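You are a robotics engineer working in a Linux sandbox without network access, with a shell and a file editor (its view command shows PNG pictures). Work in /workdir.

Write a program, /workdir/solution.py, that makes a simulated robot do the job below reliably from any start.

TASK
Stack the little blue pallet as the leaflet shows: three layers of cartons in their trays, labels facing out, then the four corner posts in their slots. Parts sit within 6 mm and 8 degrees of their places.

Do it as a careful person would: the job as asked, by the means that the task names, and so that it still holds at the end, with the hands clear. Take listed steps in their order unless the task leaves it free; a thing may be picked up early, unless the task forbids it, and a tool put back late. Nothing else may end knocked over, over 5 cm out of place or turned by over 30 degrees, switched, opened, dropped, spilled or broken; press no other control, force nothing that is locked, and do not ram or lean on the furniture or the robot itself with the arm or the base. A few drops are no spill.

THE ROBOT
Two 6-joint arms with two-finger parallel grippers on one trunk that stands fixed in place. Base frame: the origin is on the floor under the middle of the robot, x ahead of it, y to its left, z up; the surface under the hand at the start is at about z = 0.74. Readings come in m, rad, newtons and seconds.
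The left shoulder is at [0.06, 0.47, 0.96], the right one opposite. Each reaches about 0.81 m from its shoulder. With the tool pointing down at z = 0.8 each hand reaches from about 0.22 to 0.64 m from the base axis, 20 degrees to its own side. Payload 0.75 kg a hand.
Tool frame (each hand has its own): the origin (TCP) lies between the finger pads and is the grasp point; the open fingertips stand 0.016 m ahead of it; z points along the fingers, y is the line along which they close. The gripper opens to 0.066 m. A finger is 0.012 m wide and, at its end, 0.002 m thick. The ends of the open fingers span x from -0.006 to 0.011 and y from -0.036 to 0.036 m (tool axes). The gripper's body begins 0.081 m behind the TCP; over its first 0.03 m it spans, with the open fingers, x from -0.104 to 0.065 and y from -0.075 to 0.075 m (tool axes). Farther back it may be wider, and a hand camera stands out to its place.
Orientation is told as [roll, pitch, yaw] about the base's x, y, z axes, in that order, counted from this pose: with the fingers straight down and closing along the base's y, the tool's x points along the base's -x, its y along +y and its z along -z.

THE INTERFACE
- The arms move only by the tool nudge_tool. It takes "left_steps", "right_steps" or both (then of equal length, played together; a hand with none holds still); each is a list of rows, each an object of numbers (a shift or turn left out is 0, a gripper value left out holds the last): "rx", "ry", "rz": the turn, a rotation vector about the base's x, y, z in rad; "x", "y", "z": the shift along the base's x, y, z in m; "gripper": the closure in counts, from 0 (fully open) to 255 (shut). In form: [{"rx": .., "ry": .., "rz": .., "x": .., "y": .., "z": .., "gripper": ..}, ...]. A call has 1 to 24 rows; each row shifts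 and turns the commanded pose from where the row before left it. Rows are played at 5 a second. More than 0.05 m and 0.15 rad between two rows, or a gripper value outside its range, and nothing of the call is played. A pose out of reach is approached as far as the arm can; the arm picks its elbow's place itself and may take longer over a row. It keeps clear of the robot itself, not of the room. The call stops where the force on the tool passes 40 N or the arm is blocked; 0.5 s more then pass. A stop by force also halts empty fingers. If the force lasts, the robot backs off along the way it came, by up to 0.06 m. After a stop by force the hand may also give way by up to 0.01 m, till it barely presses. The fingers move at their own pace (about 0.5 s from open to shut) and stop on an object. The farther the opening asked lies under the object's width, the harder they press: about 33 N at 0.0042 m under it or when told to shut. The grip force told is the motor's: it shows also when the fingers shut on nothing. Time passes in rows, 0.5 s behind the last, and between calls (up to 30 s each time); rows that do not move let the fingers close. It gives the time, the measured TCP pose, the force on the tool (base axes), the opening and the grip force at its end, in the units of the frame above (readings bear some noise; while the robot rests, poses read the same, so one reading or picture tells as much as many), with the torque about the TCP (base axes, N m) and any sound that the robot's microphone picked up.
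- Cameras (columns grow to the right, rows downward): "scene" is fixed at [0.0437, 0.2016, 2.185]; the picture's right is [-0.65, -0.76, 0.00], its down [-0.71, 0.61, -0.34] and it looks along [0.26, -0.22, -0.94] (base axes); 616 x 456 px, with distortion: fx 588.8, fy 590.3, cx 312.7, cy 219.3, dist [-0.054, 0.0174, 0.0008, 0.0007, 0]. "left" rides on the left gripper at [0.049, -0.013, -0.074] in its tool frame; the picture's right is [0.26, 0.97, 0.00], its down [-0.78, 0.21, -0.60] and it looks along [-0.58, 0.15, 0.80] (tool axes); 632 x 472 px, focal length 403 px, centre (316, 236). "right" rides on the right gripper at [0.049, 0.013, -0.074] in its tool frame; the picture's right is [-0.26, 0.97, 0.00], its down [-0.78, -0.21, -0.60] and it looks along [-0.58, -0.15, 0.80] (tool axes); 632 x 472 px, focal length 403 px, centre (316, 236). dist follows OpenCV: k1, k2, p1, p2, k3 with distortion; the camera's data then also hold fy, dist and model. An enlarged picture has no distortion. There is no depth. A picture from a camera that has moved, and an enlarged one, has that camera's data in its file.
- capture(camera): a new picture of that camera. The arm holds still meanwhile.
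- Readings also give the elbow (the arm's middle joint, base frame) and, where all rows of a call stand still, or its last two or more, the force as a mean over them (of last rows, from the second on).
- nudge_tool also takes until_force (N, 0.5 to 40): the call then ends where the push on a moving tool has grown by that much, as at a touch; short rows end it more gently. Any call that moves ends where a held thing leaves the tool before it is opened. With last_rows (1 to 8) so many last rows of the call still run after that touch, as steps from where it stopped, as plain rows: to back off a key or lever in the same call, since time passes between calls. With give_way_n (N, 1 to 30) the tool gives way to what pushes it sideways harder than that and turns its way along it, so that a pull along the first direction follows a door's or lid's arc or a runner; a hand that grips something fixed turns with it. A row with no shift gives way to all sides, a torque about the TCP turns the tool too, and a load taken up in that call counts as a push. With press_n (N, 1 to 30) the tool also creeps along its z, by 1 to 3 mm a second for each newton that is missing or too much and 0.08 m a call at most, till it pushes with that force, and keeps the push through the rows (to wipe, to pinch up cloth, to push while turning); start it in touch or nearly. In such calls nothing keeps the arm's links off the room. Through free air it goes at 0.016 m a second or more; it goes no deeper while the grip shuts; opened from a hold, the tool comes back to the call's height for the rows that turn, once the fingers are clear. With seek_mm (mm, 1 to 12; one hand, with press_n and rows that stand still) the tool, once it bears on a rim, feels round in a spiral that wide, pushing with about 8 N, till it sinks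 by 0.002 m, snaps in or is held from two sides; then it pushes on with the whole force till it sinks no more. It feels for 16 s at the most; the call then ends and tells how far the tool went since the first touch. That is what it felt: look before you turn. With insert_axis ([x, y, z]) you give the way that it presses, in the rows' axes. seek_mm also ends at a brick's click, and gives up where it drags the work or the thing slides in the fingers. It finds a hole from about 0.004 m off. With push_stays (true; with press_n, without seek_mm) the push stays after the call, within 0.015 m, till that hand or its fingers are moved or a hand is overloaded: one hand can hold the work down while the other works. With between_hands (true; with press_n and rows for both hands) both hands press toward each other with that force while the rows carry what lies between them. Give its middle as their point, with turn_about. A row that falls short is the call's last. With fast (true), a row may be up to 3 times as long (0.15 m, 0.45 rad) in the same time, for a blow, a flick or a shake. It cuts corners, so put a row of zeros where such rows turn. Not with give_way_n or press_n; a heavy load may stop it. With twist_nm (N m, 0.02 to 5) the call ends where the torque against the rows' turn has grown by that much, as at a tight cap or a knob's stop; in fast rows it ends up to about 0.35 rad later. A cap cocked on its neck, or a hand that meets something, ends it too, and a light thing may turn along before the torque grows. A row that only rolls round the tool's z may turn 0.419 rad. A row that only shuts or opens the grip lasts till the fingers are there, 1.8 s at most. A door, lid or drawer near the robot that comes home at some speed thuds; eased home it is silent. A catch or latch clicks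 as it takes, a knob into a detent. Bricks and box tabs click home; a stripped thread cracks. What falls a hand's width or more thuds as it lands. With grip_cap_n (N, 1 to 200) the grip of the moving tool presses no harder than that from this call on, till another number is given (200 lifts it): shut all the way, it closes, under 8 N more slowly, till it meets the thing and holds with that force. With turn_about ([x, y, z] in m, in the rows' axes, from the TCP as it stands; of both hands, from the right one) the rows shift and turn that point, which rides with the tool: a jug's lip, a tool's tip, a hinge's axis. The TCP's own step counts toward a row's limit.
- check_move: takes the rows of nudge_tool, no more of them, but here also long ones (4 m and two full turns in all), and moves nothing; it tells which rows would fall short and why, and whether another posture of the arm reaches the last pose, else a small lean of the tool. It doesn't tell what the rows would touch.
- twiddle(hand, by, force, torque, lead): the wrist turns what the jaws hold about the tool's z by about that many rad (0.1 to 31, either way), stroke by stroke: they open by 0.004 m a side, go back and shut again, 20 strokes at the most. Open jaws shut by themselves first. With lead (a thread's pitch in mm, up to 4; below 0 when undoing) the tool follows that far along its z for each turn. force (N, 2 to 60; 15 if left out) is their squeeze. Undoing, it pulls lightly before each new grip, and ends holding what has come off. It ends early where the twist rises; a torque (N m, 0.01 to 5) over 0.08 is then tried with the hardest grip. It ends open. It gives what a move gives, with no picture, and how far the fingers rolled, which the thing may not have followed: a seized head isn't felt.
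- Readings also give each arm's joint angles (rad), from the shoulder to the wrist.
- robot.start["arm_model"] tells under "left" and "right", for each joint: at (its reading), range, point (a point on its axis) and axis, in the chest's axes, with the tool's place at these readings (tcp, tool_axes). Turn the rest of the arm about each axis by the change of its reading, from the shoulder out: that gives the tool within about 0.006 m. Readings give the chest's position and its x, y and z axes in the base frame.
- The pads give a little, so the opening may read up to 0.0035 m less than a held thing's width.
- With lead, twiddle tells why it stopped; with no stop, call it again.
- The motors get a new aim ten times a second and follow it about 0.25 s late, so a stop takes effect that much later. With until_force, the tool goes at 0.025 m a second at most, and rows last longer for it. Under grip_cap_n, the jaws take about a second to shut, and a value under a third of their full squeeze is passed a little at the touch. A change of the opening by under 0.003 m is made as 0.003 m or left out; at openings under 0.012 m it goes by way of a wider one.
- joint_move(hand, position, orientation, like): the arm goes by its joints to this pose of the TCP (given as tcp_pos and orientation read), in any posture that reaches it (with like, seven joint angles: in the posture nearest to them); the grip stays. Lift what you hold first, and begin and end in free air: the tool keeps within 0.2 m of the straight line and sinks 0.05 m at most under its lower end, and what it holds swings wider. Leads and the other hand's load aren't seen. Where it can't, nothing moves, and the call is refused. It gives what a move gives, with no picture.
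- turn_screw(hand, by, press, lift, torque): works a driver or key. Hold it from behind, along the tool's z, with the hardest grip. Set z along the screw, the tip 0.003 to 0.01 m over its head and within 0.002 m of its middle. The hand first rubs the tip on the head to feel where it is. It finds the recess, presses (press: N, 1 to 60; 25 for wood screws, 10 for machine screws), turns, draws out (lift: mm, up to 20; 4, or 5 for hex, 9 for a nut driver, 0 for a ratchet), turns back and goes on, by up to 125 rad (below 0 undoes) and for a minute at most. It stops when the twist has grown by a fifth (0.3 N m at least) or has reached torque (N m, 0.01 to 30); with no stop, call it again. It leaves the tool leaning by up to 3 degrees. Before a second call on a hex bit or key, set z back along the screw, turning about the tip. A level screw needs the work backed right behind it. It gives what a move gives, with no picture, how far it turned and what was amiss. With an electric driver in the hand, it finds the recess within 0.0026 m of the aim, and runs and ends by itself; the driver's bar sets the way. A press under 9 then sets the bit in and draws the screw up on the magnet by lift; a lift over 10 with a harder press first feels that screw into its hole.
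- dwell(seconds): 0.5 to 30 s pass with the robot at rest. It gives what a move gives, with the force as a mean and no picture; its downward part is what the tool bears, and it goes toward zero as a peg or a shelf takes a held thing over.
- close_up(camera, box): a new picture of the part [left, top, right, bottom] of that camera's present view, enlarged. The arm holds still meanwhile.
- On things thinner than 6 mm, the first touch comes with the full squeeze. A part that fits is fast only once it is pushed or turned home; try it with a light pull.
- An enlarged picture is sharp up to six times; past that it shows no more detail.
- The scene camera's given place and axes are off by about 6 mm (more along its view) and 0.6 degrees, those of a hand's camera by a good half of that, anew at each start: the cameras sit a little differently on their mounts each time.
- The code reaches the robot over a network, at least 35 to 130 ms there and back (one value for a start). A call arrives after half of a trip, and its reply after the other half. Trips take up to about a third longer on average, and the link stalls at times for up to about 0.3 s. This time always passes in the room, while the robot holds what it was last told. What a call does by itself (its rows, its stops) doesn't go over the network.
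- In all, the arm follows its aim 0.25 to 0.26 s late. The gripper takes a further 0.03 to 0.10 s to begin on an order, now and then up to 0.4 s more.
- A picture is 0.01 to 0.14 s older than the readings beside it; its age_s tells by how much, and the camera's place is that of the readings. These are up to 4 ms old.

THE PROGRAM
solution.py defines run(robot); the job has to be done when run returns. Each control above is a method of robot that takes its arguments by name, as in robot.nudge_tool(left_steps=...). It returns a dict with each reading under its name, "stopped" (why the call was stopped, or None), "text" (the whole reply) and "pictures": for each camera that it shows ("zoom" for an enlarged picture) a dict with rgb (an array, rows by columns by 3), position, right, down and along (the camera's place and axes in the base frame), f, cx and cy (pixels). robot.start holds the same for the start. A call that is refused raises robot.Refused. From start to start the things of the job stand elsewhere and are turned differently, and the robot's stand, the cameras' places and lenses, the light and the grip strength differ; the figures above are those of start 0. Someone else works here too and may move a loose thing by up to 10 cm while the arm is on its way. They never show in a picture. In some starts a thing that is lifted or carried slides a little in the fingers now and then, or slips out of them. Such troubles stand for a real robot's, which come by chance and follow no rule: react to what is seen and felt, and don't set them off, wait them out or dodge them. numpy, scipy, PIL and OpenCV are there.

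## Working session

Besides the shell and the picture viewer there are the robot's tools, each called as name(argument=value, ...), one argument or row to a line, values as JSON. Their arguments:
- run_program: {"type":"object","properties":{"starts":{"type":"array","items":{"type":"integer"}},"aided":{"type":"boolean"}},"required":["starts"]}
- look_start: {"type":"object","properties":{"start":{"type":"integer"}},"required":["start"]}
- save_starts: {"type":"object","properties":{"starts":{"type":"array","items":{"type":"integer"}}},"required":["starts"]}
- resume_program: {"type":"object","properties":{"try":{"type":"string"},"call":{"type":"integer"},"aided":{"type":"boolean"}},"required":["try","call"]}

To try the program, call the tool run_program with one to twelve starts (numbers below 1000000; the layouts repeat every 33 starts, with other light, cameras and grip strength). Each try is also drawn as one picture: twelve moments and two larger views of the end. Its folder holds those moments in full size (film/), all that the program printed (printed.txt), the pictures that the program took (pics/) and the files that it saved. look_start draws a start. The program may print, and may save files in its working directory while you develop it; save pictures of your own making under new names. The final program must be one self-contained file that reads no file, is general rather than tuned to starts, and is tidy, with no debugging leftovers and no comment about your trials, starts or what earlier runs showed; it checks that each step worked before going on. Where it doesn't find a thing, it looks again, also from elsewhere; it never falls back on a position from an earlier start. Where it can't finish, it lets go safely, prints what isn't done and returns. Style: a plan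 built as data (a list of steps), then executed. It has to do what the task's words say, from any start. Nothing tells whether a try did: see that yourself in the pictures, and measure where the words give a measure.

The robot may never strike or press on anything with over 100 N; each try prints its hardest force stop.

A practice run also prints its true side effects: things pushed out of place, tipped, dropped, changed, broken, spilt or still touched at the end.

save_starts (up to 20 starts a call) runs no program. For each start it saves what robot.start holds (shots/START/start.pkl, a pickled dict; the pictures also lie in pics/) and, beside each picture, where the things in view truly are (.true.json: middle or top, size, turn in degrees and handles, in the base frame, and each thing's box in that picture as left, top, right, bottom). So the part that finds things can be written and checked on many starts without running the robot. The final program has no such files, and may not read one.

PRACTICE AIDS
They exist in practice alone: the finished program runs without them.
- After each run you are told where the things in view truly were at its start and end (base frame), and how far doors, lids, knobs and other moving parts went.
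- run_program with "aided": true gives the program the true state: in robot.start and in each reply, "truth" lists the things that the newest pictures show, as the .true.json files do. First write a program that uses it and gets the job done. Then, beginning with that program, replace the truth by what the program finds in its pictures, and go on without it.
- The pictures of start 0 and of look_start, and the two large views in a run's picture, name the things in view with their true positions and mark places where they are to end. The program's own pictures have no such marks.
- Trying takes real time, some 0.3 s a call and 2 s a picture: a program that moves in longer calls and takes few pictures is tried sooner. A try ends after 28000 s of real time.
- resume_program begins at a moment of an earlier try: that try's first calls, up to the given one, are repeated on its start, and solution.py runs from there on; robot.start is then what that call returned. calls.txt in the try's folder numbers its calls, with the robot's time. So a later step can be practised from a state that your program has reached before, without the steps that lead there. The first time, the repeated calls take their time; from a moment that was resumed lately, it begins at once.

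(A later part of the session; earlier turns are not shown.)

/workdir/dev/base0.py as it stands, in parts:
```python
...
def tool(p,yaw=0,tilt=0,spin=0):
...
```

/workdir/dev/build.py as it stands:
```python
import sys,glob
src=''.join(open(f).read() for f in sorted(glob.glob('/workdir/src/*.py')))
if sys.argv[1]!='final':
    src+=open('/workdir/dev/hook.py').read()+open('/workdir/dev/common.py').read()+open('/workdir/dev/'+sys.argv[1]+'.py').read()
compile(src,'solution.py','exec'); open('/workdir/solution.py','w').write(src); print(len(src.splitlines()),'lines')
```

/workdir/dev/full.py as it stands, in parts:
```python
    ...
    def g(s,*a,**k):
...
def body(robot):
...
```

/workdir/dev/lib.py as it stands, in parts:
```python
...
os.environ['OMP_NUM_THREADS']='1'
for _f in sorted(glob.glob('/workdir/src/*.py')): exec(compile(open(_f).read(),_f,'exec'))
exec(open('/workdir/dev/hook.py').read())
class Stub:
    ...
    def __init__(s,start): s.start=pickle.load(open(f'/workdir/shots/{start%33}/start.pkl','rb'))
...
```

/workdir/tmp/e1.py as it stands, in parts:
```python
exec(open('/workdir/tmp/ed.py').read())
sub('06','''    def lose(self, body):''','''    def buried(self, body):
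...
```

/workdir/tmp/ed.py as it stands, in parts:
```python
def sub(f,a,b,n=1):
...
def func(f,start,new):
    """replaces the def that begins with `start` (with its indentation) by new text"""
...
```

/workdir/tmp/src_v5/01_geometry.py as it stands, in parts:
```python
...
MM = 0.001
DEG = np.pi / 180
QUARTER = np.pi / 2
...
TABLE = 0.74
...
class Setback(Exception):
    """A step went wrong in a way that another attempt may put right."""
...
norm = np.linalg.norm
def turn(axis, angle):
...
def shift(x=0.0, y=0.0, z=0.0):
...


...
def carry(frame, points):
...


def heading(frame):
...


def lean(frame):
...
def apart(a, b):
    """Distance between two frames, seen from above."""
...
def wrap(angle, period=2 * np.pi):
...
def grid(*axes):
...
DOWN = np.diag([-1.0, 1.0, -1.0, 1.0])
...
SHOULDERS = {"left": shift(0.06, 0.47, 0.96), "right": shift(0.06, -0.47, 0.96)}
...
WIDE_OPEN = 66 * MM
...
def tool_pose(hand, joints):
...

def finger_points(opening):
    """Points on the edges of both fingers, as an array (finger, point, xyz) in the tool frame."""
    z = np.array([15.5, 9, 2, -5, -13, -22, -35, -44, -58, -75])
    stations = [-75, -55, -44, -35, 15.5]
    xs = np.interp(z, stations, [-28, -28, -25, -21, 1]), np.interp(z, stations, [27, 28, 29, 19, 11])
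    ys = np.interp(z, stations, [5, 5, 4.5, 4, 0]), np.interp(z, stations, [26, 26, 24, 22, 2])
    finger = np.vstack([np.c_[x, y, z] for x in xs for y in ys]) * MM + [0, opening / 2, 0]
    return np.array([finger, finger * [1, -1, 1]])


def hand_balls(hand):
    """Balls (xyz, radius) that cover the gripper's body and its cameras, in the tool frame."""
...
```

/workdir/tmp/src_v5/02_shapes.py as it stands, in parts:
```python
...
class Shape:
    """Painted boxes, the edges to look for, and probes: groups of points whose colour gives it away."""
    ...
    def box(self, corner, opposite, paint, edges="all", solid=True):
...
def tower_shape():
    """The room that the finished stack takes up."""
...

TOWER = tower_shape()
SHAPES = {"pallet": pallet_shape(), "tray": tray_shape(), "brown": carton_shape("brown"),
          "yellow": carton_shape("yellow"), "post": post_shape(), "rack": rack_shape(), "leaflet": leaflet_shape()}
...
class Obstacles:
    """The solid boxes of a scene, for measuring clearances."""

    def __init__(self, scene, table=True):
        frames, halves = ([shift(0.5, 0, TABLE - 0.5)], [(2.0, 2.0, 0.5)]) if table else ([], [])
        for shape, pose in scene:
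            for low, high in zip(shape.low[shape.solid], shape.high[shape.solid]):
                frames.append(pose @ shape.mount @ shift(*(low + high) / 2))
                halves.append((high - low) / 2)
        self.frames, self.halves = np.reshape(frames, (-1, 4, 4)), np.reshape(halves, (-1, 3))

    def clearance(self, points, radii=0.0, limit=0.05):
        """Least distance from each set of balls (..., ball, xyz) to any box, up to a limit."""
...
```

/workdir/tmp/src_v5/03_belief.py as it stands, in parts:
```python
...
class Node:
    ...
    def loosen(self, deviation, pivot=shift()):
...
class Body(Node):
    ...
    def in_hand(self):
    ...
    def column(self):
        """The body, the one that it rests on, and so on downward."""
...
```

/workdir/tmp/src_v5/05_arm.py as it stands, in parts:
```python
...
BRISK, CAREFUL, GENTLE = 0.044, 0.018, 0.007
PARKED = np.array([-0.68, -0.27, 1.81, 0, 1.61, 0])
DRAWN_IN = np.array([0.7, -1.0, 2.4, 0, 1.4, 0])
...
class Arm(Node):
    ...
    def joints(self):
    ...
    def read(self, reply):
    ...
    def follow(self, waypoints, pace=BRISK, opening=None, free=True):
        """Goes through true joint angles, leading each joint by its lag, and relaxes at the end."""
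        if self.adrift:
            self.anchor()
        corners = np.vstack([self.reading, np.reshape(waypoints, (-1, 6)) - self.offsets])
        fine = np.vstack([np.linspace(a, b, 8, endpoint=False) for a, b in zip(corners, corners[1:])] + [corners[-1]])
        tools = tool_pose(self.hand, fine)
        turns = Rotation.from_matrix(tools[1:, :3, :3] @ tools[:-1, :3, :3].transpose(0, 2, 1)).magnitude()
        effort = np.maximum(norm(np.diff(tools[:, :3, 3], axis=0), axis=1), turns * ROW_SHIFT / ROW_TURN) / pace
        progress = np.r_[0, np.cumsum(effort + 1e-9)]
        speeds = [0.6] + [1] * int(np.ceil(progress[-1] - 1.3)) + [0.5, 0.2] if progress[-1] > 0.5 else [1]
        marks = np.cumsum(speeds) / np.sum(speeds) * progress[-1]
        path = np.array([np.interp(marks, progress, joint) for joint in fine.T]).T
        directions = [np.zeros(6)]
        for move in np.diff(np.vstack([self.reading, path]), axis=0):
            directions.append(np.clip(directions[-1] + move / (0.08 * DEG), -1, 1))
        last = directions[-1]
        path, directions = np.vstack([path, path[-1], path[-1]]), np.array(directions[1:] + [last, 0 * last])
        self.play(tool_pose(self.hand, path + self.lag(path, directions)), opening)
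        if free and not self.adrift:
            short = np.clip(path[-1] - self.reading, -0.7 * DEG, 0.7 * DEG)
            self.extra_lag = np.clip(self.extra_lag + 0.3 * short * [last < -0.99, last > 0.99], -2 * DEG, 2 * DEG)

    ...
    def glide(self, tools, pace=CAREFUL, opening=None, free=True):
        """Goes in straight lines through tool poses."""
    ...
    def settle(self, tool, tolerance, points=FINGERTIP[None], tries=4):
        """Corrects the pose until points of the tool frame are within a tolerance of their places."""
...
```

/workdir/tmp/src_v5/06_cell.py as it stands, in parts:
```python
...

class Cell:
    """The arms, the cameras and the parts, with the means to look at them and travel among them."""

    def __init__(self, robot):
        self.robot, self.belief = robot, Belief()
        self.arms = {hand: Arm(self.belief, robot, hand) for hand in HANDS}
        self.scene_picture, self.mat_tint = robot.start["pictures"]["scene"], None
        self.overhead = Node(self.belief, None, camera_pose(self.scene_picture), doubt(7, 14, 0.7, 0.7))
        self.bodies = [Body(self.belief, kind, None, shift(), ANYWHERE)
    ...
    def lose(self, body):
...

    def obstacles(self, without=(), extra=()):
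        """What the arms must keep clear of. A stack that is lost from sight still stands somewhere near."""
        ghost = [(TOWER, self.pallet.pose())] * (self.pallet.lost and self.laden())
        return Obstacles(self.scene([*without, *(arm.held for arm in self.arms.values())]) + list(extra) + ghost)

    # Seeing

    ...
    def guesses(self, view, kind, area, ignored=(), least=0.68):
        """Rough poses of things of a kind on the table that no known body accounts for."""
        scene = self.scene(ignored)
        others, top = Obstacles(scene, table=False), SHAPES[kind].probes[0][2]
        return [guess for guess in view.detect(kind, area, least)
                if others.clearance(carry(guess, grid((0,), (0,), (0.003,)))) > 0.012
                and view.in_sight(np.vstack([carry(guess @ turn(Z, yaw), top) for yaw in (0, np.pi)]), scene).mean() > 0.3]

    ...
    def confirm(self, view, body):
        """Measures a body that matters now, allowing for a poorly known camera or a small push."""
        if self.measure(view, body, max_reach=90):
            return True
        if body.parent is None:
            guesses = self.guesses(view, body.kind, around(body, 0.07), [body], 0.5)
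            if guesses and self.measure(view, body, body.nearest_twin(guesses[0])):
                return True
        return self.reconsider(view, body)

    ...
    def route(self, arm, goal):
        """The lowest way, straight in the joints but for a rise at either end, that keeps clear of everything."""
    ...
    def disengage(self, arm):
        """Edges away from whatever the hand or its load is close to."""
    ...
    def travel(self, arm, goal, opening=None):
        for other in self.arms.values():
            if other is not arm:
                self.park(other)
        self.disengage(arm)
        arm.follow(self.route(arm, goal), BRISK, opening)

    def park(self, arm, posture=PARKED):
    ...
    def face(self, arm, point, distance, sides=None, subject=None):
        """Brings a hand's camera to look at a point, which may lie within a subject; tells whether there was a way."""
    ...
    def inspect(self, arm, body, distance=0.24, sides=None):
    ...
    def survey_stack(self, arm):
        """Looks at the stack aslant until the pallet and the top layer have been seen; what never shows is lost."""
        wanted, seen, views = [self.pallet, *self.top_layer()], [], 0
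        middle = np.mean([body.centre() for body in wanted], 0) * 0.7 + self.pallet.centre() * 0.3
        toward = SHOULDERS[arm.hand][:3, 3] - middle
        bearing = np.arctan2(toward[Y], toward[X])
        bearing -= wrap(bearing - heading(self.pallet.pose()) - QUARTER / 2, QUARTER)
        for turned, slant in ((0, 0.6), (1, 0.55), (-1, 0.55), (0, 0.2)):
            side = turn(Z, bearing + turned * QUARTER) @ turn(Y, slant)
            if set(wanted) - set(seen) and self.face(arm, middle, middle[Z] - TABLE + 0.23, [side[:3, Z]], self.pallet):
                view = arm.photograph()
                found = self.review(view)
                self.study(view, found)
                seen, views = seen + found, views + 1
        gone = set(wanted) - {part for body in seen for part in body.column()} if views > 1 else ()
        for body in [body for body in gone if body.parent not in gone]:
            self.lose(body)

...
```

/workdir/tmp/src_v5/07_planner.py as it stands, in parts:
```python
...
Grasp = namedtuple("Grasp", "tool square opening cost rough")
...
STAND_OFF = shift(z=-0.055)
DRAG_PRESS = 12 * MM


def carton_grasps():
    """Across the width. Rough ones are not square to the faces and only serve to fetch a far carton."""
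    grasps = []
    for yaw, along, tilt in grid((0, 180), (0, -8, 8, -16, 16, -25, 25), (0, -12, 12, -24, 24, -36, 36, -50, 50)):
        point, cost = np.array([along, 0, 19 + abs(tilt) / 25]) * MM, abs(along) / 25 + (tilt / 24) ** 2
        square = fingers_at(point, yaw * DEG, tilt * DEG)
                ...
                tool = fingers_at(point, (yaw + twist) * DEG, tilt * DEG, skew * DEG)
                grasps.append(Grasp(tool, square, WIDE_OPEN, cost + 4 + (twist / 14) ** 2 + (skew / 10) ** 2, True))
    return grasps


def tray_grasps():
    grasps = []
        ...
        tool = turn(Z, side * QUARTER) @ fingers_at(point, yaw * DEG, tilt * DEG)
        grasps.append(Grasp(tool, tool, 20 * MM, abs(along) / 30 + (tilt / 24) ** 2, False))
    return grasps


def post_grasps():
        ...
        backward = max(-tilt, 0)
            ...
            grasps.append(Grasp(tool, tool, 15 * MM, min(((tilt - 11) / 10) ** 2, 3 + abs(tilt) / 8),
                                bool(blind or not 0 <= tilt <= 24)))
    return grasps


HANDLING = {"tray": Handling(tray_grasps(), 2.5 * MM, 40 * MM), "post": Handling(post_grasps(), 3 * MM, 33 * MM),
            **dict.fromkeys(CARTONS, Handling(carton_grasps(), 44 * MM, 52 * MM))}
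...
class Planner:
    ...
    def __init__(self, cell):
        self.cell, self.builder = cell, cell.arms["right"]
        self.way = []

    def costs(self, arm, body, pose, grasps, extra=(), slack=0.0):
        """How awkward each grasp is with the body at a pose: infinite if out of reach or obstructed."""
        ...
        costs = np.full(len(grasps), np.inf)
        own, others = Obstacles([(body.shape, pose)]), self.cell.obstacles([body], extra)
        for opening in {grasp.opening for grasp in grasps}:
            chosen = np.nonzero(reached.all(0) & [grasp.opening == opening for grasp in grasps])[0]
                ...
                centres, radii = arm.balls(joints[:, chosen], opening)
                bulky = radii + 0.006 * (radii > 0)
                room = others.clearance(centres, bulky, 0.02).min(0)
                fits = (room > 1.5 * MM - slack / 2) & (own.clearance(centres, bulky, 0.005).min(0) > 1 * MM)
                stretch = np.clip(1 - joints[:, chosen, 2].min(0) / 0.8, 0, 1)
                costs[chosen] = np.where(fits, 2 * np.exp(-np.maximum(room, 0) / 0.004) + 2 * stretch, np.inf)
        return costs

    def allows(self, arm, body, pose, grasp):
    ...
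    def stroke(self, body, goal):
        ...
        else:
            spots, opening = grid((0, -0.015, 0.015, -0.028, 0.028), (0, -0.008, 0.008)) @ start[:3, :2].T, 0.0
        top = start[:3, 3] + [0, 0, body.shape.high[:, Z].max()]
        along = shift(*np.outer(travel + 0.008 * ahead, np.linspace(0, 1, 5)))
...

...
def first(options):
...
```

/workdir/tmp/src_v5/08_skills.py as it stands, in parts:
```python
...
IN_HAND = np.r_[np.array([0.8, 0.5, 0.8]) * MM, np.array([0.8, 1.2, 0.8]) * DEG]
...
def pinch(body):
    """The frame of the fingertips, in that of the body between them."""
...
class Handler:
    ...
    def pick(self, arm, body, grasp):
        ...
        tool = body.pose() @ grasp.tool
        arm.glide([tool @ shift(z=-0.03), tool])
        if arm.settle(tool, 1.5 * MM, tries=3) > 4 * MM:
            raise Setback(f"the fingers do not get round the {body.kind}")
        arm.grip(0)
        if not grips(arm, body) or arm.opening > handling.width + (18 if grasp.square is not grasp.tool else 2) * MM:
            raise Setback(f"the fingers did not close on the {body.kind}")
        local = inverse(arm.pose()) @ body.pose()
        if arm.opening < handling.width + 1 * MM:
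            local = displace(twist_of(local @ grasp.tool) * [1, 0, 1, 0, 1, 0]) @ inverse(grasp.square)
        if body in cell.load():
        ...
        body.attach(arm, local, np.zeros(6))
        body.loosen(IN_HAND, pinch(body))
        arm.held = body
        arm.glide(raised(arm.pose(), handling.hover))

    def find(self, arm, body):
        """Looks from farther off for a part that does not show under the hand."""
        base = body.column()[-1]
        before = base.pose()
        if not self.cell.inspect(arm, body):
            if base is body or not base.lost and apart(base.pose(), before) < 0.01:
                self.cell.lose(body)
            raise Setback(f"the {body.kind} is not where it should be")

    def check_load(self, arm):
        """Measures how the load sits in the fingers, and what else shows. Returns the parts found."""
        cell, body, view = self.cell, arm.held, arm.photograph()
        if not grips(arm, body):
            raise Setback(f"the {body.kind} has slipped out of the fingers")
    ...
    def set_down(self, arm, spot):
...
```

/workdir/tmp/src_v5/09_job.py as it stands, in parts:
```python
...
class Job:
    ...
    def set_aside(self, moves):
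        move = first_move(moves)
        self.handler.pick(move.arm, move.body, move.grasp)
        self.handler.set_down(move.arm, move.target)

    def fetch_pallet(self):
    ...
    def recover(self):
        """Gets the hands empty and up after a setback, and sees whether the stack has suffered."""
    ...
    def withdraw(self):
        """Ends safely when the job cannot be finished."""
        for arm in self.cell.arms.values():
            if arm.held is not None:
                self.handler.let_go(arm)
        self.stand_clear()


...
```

```bash
cd /workdir && cat > tmp/f1.py <<'EOF'
exec(open('/workdir/tmp/ed.py').read())
# --- geometry: denser fingers on demand
func('01','def finger_points(','''
def finger_points(opening, z=(15.5, 9, 2, -5, -13, -22, -35, -44, -58, -75), across=2):
    """Points on the faces of both fingers, as an array (finger, point, xyz) in the tool frame."""
    stations = [-75, -55, -44, -35, 15.5]
    xs = np.interp(z, stations, [-28, -28, -25, -21, 1]), np.interp(z, stations, [27, 28, 29, 19, 11])
    ys = np.interp(z, stations, [5, 5, 4.5, 4, 0]), np.interp(z, stations, [26, 26, 24, 22, 2])
    finger = np.vstack([np.c_[x, y, z] for x in np.linspace(*xs, across) for y in ys]) * MM + [0, opening / 2, 0]
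    return np.array([finger, finger * [1, -1, 1]])
''')
# --- platform
sub('02','''        frames, halves = ([shift(0.5, 0, TABLE - 0.5)], [(2.0, 2.0, 0.5)]) if table else ([], [])
        for shape, pose in scene:''','''        frames, halves = [], []
        for shape, pose in [(FURNITURE, shift())] * furniture + list(scene):''')
sub('02','def __init__(self, scene, table=True):','def __init__(self, scene, furniture=True):')
sub('02','''TOWER = tower_shape()''','''def furniture_shape():
    """The table and the platform that carries the arms, in the base frame."""
    shape = Shape(1)
    shape.box((-1500, -2000, 0), (2500, 2000, TABLE / MM), "mat", None)
    shape.box((-500, -620, 0), (195, 620, 850), "hole", None)
    return shape


TOWER, FURNITURE = tower_shape(), furniture_shape()''')
import re,glob
for f in glob.glob('/workdir/src/*.py'):
    s=open(f).read(); open(f,'w').write(s.replace('table=False','furniture=False'))
# --- arm: notice a lost command
sub('05','''        if free and not self.adrift:
''','''        self.adrift |= free and norm((tools[-1] - tool_pose(self.hand, self.reading))[:3, 3]) > 0.012
        if free and not self.adrift:
''')
sub('06','''        self.disengage(arm)
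        arm.follow(self.route(arm, goal), BRISK, opening)
''','''        for _ in range(2):
            self.disengage(arm)
            arm.follow(self.route(arm, goal), BRISK, opening)
            if not arm.adrift:
                break
''')
sub('06','''            self.disengage(arm)
            arm.follow(self.route(arm, posture))''','''            self.disengage(arm)
            arm.follow(self.route(arm, posture))''')
sub('06','''        if body.parent is None:
            guesses =''','''        if body.parent is None and body.shape.probes:
            guesses =''')
func('06','    def obstacles(','''
    def obstacles(self, without=(), extra=()):
        """What the arms must keep clear of. What is lost from sight may still be where it last was."""
        bodies = [body for body in self.bodies if body not in without and not body.in_hand()]
        return Obstacles([(body.shape, body.pose()) for body in bodies] + list(extra))
''')
# --- grasps
sub('07','''def carton_grasps():''','''def finger_room(kind, tool, opening):
    """How far each open finger stays from a part while the hand comes in to a pose in the part's frame."""
    fingers = finger_points(opening, np.arange(15.5, -60, -2.5), 4)
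    way = carry((tool @ shift(z=-np.linspace(0, 0.03, 4)))[:, None], fingers)
    return Obstacles([(SHAPES[kind], shift())], furniture=False).clearance(way).min(0)


def carton_grasps():''')
sub('07','''                grasps.append(Grasp(tool, square, WIDE_OPEN, cost + 4 + (twist / 14) ** 2 + (skew / 10) ** 2, True))
''','''                tool = tool @ shift(y=-np.subtract(*finger_room("brown", tool, WIDE_OPEN)) / 2)
                room = finger_room("brown", tool, WIDE_OPEN).min()
                awkward = 4 + (twist / 14) ** 2 + (skew / 10) ** 2 + 15 * MM / max(room, MM)
                grasps += [Grasp(tool, square, WIDE_OPEN, cost + awkward, True)] * int(room > 2.5 * MM)
''')
sub('07','''        own, others = Obstacles([(body.shape, pose)]), self.cell.obstacles([body], extra)
''','''        obstacles = self.cell.obstacles([body], extra)
''')
sub('07','''                bulky = radii + 0.006 * (radii > 0)
                room = others.clearance(centres, bulky, 0.02).min(0)
                fits = (room > 1.5 * MM - slack / 2) & (own.clearance(centres, bulky, 0.005).min(0) > 1 * MM)
                stretch = np.clip(1 - joints[:, chosen, 2].min(0) / 0.8, 0, 1)
                costs[chosen] = np.where(fits, 2 * np.exp(-np.maximum(room, 0) / 0.004) + 2 * stretch, np.inf)
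        return costs
''','''                room = obstacles.clearance(centres, radii + 0.006 * (radii > 0), 0.02).min(0)
                stretch = np.clip(1 - joints[:, chosen, 2].min(0) / 0.8, 0, 1)
                awkward = 2 * np.exp(-np.maximum(room, 0) / 0.004) + 2 * stretch
                costs[chosen] = np.where(room > 1.5 * MM - slack / 2, awkward, np.inf)
        for failure in self.failures:
            costs += 1.5 * (norm((tools - failure)[:, :3] * [0.05, 0.05, 0.05, 1], axis=(1, 2)) < 0.014)
        return costs

    @contextlib.contextmanager
    def trying(self, move):
        """If a move meets a setback, others are preferred to it from then on."""
        tools = [move.body.pose() @ move.grasp.tool, move.target @ move.grasp.square]
        try:
            yield
        except Setback:
            self.failures += tools
            raise
''')
sub('07','''        self.way = []

    def costs''','''        self.way, self.failures = [], []

    def costs''')
sub('09','''        self.handler.pick(move.arm, move.body, move.grasp)
        self.handler.set_down(move.arm, move.target)
''','''        with self.planner.trying(move):
            self.handler.pick(move.arm, move.body, move.grasp)
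            self.handler.set_down(move.arm, move.target)
''')
sub('09','''        handler.pick(move.arm, move.body, move.grasp)
        put(move.arm, support, seat)
''','''        with self.planner.trying(move):
            handler.pick(move.arm, move.body, move.grasp)
            put(move.arm, support, seat)
''')
sub('09','''        """Ends safely when the job cannot be finished."""
''','''        """Ends safely when the job cannot be finished."""
        with contextlib.suppress(Setback, self.cell.robot.Refused):
            self.recover()
''')
# --- pick
sub('08','''        arm.glide([tool @ shift(z=-0.03), tool])
        if arm.settle(tool, 1.5 * MM, tries=3) > 4 * MM:''','''        arm.settle(tool @ STAND_OFF, 6 * MM, tries=2)
        arm.glide([tool @ shift(z=-0.03), tool])
        askew = grasp.square is not grasp.tool
        if arm.settle(tool, 1.5 * MM, tries=3) > (8 if askew else 4) * MM:''')
sub('08','(18 if grasp.square is not grasp.tool else 2)','(18 if askew else 2)')
sub('08','''        if arm.opening < handling.width + 1 * MM:
''','''        if not askew or arm.opening < handling.width - 0.8 * MM:
''')
sub('08','''        body.loosen(IN_HAND, pinch(body))
''','''        body.loosen(IN_HAND * (4 if askew else 1), pinch(body))
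''')
func('08','    def find(','''
    def find(self, arm, body):
        """Looks from farther off, and from several sides, for a part that does not show under the hand."""
        base, before = body.column()[-1], body.pose()
        for side in slanted_sides(arm, before)[:3]:
            if self.cell.inspect(arm, body, sides=[side]):
                return
            if base.lost or apart(body.pose(), before) > 0.01:
                break
        else:
            self.cell.lose(body)
        raise Setback(f"the {body.kind} is not where it should be")
''')
sub('06','''class Cell:''','''def slanted_sides(arm, pose):
    """Directions from which an arm can see a thing across its corners, the easiest first."""
    toward = (SHOULDERS[arm.hand] - pose)[:3, 3]
    bearing = np.arctan2(toward[Y], toward[X])
    bearing -= wrap(bearing - heading(pose) - QUARTER / 2, QUARTER)
    return [(turn(Z, bearing + quarters * QUARTER) @ turn(Y, slant))[:3, Z]
            for quarters, slant in ((0, 0.6), (1, 0.55), (-1, 0.55), (0, 0.2))]


class Cell:''')
sub('06','''        toward = SHOULDERS[arm.hand][:3, 3] - middle
        bearing = np.arctan2(toward[Y], toward[X])
        bearing -= wrap(bearing - heading(self.pallet.pose()) - QUARTER / 2, QUARTER)
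        for turned, slant in ((0, 0.6), (1, 0.55), (-1, 0.55), (0, 0.2)):
            side = turn(Z, bearing + turned * QUARTER) @ turn(Y, slant)
            if set(wanted) - set(seen) and self.face(arm, middle, middle[Z] - TABLE + 0.23, [side[:3, Z]], self.pallet):''','''        for side in slanted_sides(arm, self.pallet.pose()):
            if set(wanted) - set(seen) and self.face(arm, middle, middle[Z] - TABLE + 0.23, [side], self.pallet):''')
# --- drag without tipping
sub('07','''            spots, opening = grid((0, -0.015, 0.015, -0.028, 0.028), (0, -0.008, 0.008)) @ start[:3, :2].T, 0.0
''','''            spots, way = grid((0, -15, 15, -28, 28), (0, -8, 8, -14, 14)) * MM, ahead @ start[:3, :2]
            steady = (body.shape.high[0, :2] - spots * np.sign(way) > TIPPING_LEVER * np.abs(way)).all(1)
            spots, opening = spots[steady] @ start[:3, :2].T, 0.0
''')
sub('07','DRAG_PRESS = 12 * MM','DRAG_PRESS, TIPPING_LEVER = 12 * MM, 28 * MM')
EOF
python tmp/f1.py && cat > tmp/t.py <<'EOF'
import time;t0=time.time()
exec(open('/workdir/dev/lib.py').read())
print('import',time.time()-t0)
for kind in ('tray','brown','post'):
    G=HANDLING[kind].grasps
    r=np.array([finger_room(kind,g.tool,g.opening).min() for g in G])/MM
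    hb=hand_balls('right'); ob=Obstacles([(SHAPES[kind],shift())],furniture=False)
    h=np.array([ob.clearance(carry(g.tool,hb[:,:3]),hb[:,3]+.006) for g in G])/MM
    print(kind,len(G),'rough',sum(g.rough for g in G),'room',np.percentile(r,[0,10,50,90,100]),'hand',h.min())
    print([ (round(lean(g.tool@DOWN)/DEG),round(x,1)) for g,x in zip(G,r) if x<1.5][:40])
G=[g for g in HANDLING['brown'].grasps if g.rough]
print(np.percentile([g.cost for g in G],[0,10,50,90,100]))
for p in (PARKED,DRAWN_IN):
    c=Cell(Stub(0)); a=c.arms['left']; print(tool_pose('left',p)[:3,3],c.clearance(a,p,Obstacles([])))
EOF
python tmp/t.py
```

```text
import 1.3160595893859863
tray 360 rough 0 room [-1.05  1.45  1.8   2.5   2.5 ] hand 1.5531334905585017
[(48, np.float64(1.5)), (48, np.float64(1.5)), (48, np.float64(1.5)), (48, np.float64(1.5)), (48, np.float64(1.5)), (48, np.float64(1.5)), (48, np.float64(1.5)), (48, np.float64(1.5)), (36, np.float64(0.2)), (48, np.float64(-1.0)), (48, np.float64(1.5)), (48, np.float64(1.5)), (48, np.float64(1.5)), (48, np.float64(1.5)), (48, np.float64(1.5)), (48, np.float64(1.5)), (48, np.float64(1.5)), (36, np.float64(0.2)), (48, np.float64(-1.0)), (48, np.float64(1.5)), (48, np.float64(1.5)), (48, np.float64(1.5)), (48, np.float64(1.5)), (48, np.float64(1.5)), (48, np.float64(1.5)), (48, np.float64(1.5)), (48, np.float64(1.5)), (48, np.float64(1.5)), (48, np.float64(1.5)), (48, np.float64(1.5)), (36, np.float64(0.2)), (48, np.float64(-1.0)), (48, np.float64(1.5)), (48, np.float64(1.5)), (48, np.float64(1.5)), (48, np.float64(1.5)), (48, np.float64(1.5)), (48, np.float64(1.5)), (48, np.float64(1.5)), (36, np.float64(0.2))]
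brown 586 rough 460 room [2.55 3.92 6.93 8.96 9.37] hand 14.177739677029004
[]
post 48 rough 38 room [-0.98  0.45  5.3   6.    6.  ] hand 50.0
[(44, np.float64(0.5)), (44, np.float64(0.5)), (44, np.float64(-1.0)), (44, np.float64(-1.0)), (34, np.float64(-0.8)), (34, np.float64(-0.8)), (24, np.float64(0.5)), (24, np.float64(0.5))]
[ 6.67  8.83 13.28 17.28 22.47]
[0.27 0.64 1.07] 0.05
[0.17 0.38 1.03] 0.05
```

```bash
cd /workdir && cat > tmp/f2.py <<'EOF'
exec(open('/workdir/tmp/ed.py').read())
sub('07','''        grasps.append(Grasp(tool, tool, 20 * MM, abs(along) / 30 + (tilt / 24) ** 2, False))
    return grasps
''','''        grasps.append(Grasp(tool, tool, 20 * MM, abs(along) / 30 + (tilt / 24) ** 2, False))
    return [grasp for grasp in grasps if finger_room("tray", grasp.tool, grasp.opening).min() > 1 * MM]
''')
sub('07','''                                bool(blind or not 0 <= tilt <= 24)))
    return grasps
''','''                                bool(blind or not 0 <= tilt <= 24)))
    return [grasp for grasp in grasps if finger_room("post", grasp.tool, grasp.opening).min() > 0]
''')
EOF
python tmp/f2.py; (python dev/sim.py "range(0,33,2)" > tmp/s0.txt 2>&1 &) ; (python dev/sim.py "range(1,33,2)" > tmp/s1.txt 2>&1 &) ; sleep 560; cat tmp/s0.txt tmp/s1.txt
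```

```text
0 lost0 r0.489 ~rb10 ~rb15 > ~lt3 DRAG-r-yellow6(142mm,side0.9,tilt35) ~lt5 ~lt5 ~lb16 ~lb14 ~lb13 ~lb12 ~rp18R ~rp21R n 32 t43
2 lost0 r0.466 ~rb10 ~rb11 > > ~lt3 ~ry6 ~lt5 ~lb16 ~lb15 ~lb12 ~lb13 ~rp21R n 31 t30
4 lost0 r0.503 ~ry8 ~rb16 ~lb17 > ~lb10R ~rb10 ~lt3 ~ry6R ~lt5 ~lb14 ~lb13 ~lb12 ~lb15 ~lb15 ~rb15 n 34 t60
6 lost0 r0.476 ~rb10 ~rb11 ~rb15 > > ~lb17 ~lt3 ~ry9R ~rp18R ~rp21R ~rp19 ~ry8R ~lt5 ~lb16 ~lb14 ~lb13 ~lb12 n 36 t42
8 lost0 r0.477 ~rb11 ~rb16 > > ~lb15 ~lb14 ~lt3 ~lt5 ~rb10R ~lb17 ~lb13 ~lb12 n 31 t41
10 lost0 r0.465 ~rt4 ~ry9 ~rb10 ~rb11 > ~lb15 ~lt3 ~lt5 ~lb17 ~lb14 ~lb12 ~lb13 n 31 t43
12 lost0 r0.476 ~rb11 ~rb16 > ~lb17 ~lt3 ~lt5 ~lb14 ~lb15 ~lb13 ~lb12 ~rp18R ~rp21R n 31 t37
14 lost0 r0.477 ~ry9 ~rb10 > > ~lb17 ~lb14 ~lt3 ~ry8R ~lt5 ~lb15 ~lb12 ~lb13 n 31 t39
16 lost0 r0.476 ~rb10 ~rb11 ~rb15 > > ~lb16 ~lt3 ~lt5 ~lb17 ~lb14 ~lb13 ~lb12 n 31 t39
18 lost0 r0.479 ~rt4 ~ry7 ~ry9 ~rb10 ~rb11 ~rb17 > ~lb16 ~lt3 ~ry6R ~lt5 ~lb14 ~lb15 ~lb13 ~lb12 n 34 t52
20 lost0 r0.491 ~rb10 ~rb11 ~rb16 > ~lb17 ~lt3 ~ry9 ~lt5 ~lb14 ~lb15 ~lb13 ~lb12 ~rb12 n 32 t60
22 lost0 r0.465 ~rb11 ~rb17 > ~ry6 ~lt5 ~lb15 ~lb16 ~lb12 n 27 t31
24 lost0 r0.489 ~rb10 ~rb11 ~rb16 > ~lt3 ~lt5 ~lb14 ~lb15 ~lb13 ~lb12 n 29 t35
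1 lost0 r0.476 ~rb11 ~rb16 > ~lt3 ~lt5 ~lb14 ~lb15 ~lb12 ~lb13 n 28 t34
3 lost0 r0.468 ~rb10 ~rb11 ~rb15 > > ~lb17 ~lt3 ~ry6R ~lt5 ~lb16 ~lb14 ~lb13 ~lb12 n 32 t44
5 lost0 r0.504 ~ry8 ~rb11 > ~lb16 ~rb16 ~lt3 ~lt5 ~lb14 ~lb15 ~lb13 ~lb12 ~lb12 ~rb12 ~rp21R n 33 t59
7 lost0 r0.489 ~rb11 > ~lb17 ~lb16 ~lt3 ~lt5 ~lb15 ~lb14 ~lb13 ~lb12 ~rp21R n 30 t43
9 lost0 r0.465 ~rb10 ~rb11 > ~lb17 ~lt3 ~lt5 ~lb14 ~lb15 ~lb13 ~lb12 n 29 t36
11 lost0 r0.491 ~ry8 ~rb11 > ~lb16 ~rb10R ~lt3 ~ry9R ~lt5 ~lb15 ~lb14 ~lb13 ~lb12 n 31 t42
13 lost0 r0.501 ~ry9 ~rb10 ~rb11 ~rb16 ~rb17 > > ~lt3 ~lt5 ~lb15 ~lb14 ~lb12 ~lb13 ~rp18R ~rp21R n 34 t54
15 lost0 r0.476 ~rt4 ~rb10 ~rb11 ~rb16 > ~lt3 ~lt5 ~lb14 ~lb15 ~lb13 ~lb12 ~rp19R ~rp18R ~rp20R ~rp21R n 34 t37
17 lost0 r0.479 ~rt4 ~ry9 ~rb10 ~rb11 ~rb16 > ~lb12 ~lt3 ~ry6R ~lt5 ~lb17 ~lb15 ~lb14 ~lb13 ~rp21R n 34 t56
19 lost0 r0.476 ~ry6 ~rb10 ~rb14 > ~lt3 ~lt5 ~lb15 ~lb11 ~lb12 ~rp18R ~rp21R n 30 t35
21 lost0 r0.466 ~rt4 ~ry6 ~rb11 > ~lb17 ~lb10R ~lt3 ~lt5 ~lb16 ~lb14 ~lb12 ~lb13 n 31 t43
23 lost0 r0.500 ~rt4 ~ry8 ~rb10 ~rb11 ~rb16 > ~lb17 ~lt3 ~lt5 ~lb14 ~lb15 ~lb12 ~lb13 n 32 t52
```

```bash
cd /workdir && sleep 170; tail -n 4 tmp/s0.txt tmp/s1.txt; grep -c STUCK tmp/s0.txt tmp/s1.txt; wc -l tmp/s0.txt tmp/s1.txt; python dev/build.py full; cp -r src tmp/src_v6
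```

```text
==> tmp/s0.txt <==
26 lost0 r0.497 ~rt4 ~rb10 ~rb11 > ~lb16 ~lt3 ~ry8 ~lt5 ~lb14 ~lb15 ~lb12 ~lb13 n 31 t43
28 lost0 r0.477 ~rb15 > ~lt3 ~ry6R ~lt5 ~lt5 ~lb16 ~lb14 ~lb17 ~lb12 ~rp21R n 30 t35
30 lost0 r0.480 ~ry9 ~rb10R ~rb11 > > ~lb17 ~lb16R ~lt3 ~ry8R ~lt5 ~lb14 ~lb15 ~lb12 ~lb13 n 33 t48
32 lost0 r0.466 ~ry9 ~rb11 > ~lb16 ~lb17 ~lt3 ~lt5 ~lb14 ~lb15 ~lb12 ~lb13 n 30 t30

==> tmp/s1.txt <==
25 lost0 r0.477 ~rb10 ~rb11 ~rb17 > ~lt3 ~ry6R ~ry7R ~lt5 ~lt5 ~lb14 ~lb16 ~lb13 ~lb12 n 32 t39
27 lost0 r0.468 ~rt4 ~ry8 ~rb10 > ~lt3 ~lt5 ~lb16 ~lb17 ~lb12 ~lb13 n 29 t36
29 lost0 r0.476 ~ry6 ~rb10 ~rb14 ~rb17 > > ~lt3 ~ry9 ~lt5 ~lb16 ~lb15 ~lb11 ~lb12 ~rp18R ~rp21R n 34 t42
31 lost0 r0.467 ~rt4 ~ry6 ~rb10 ~rb13 > ~lb17 ~lb16 ~lt3 ~lt5 ~lb15 ~lb14R ~lb12 ~lb11 ~rp18R n 33 t45
tmp/s0.txt:0
tmp/s1.txt:0
  17 tmp/s0.txt
  16 tmp/s1.txt
  33 total
2190 lines
```

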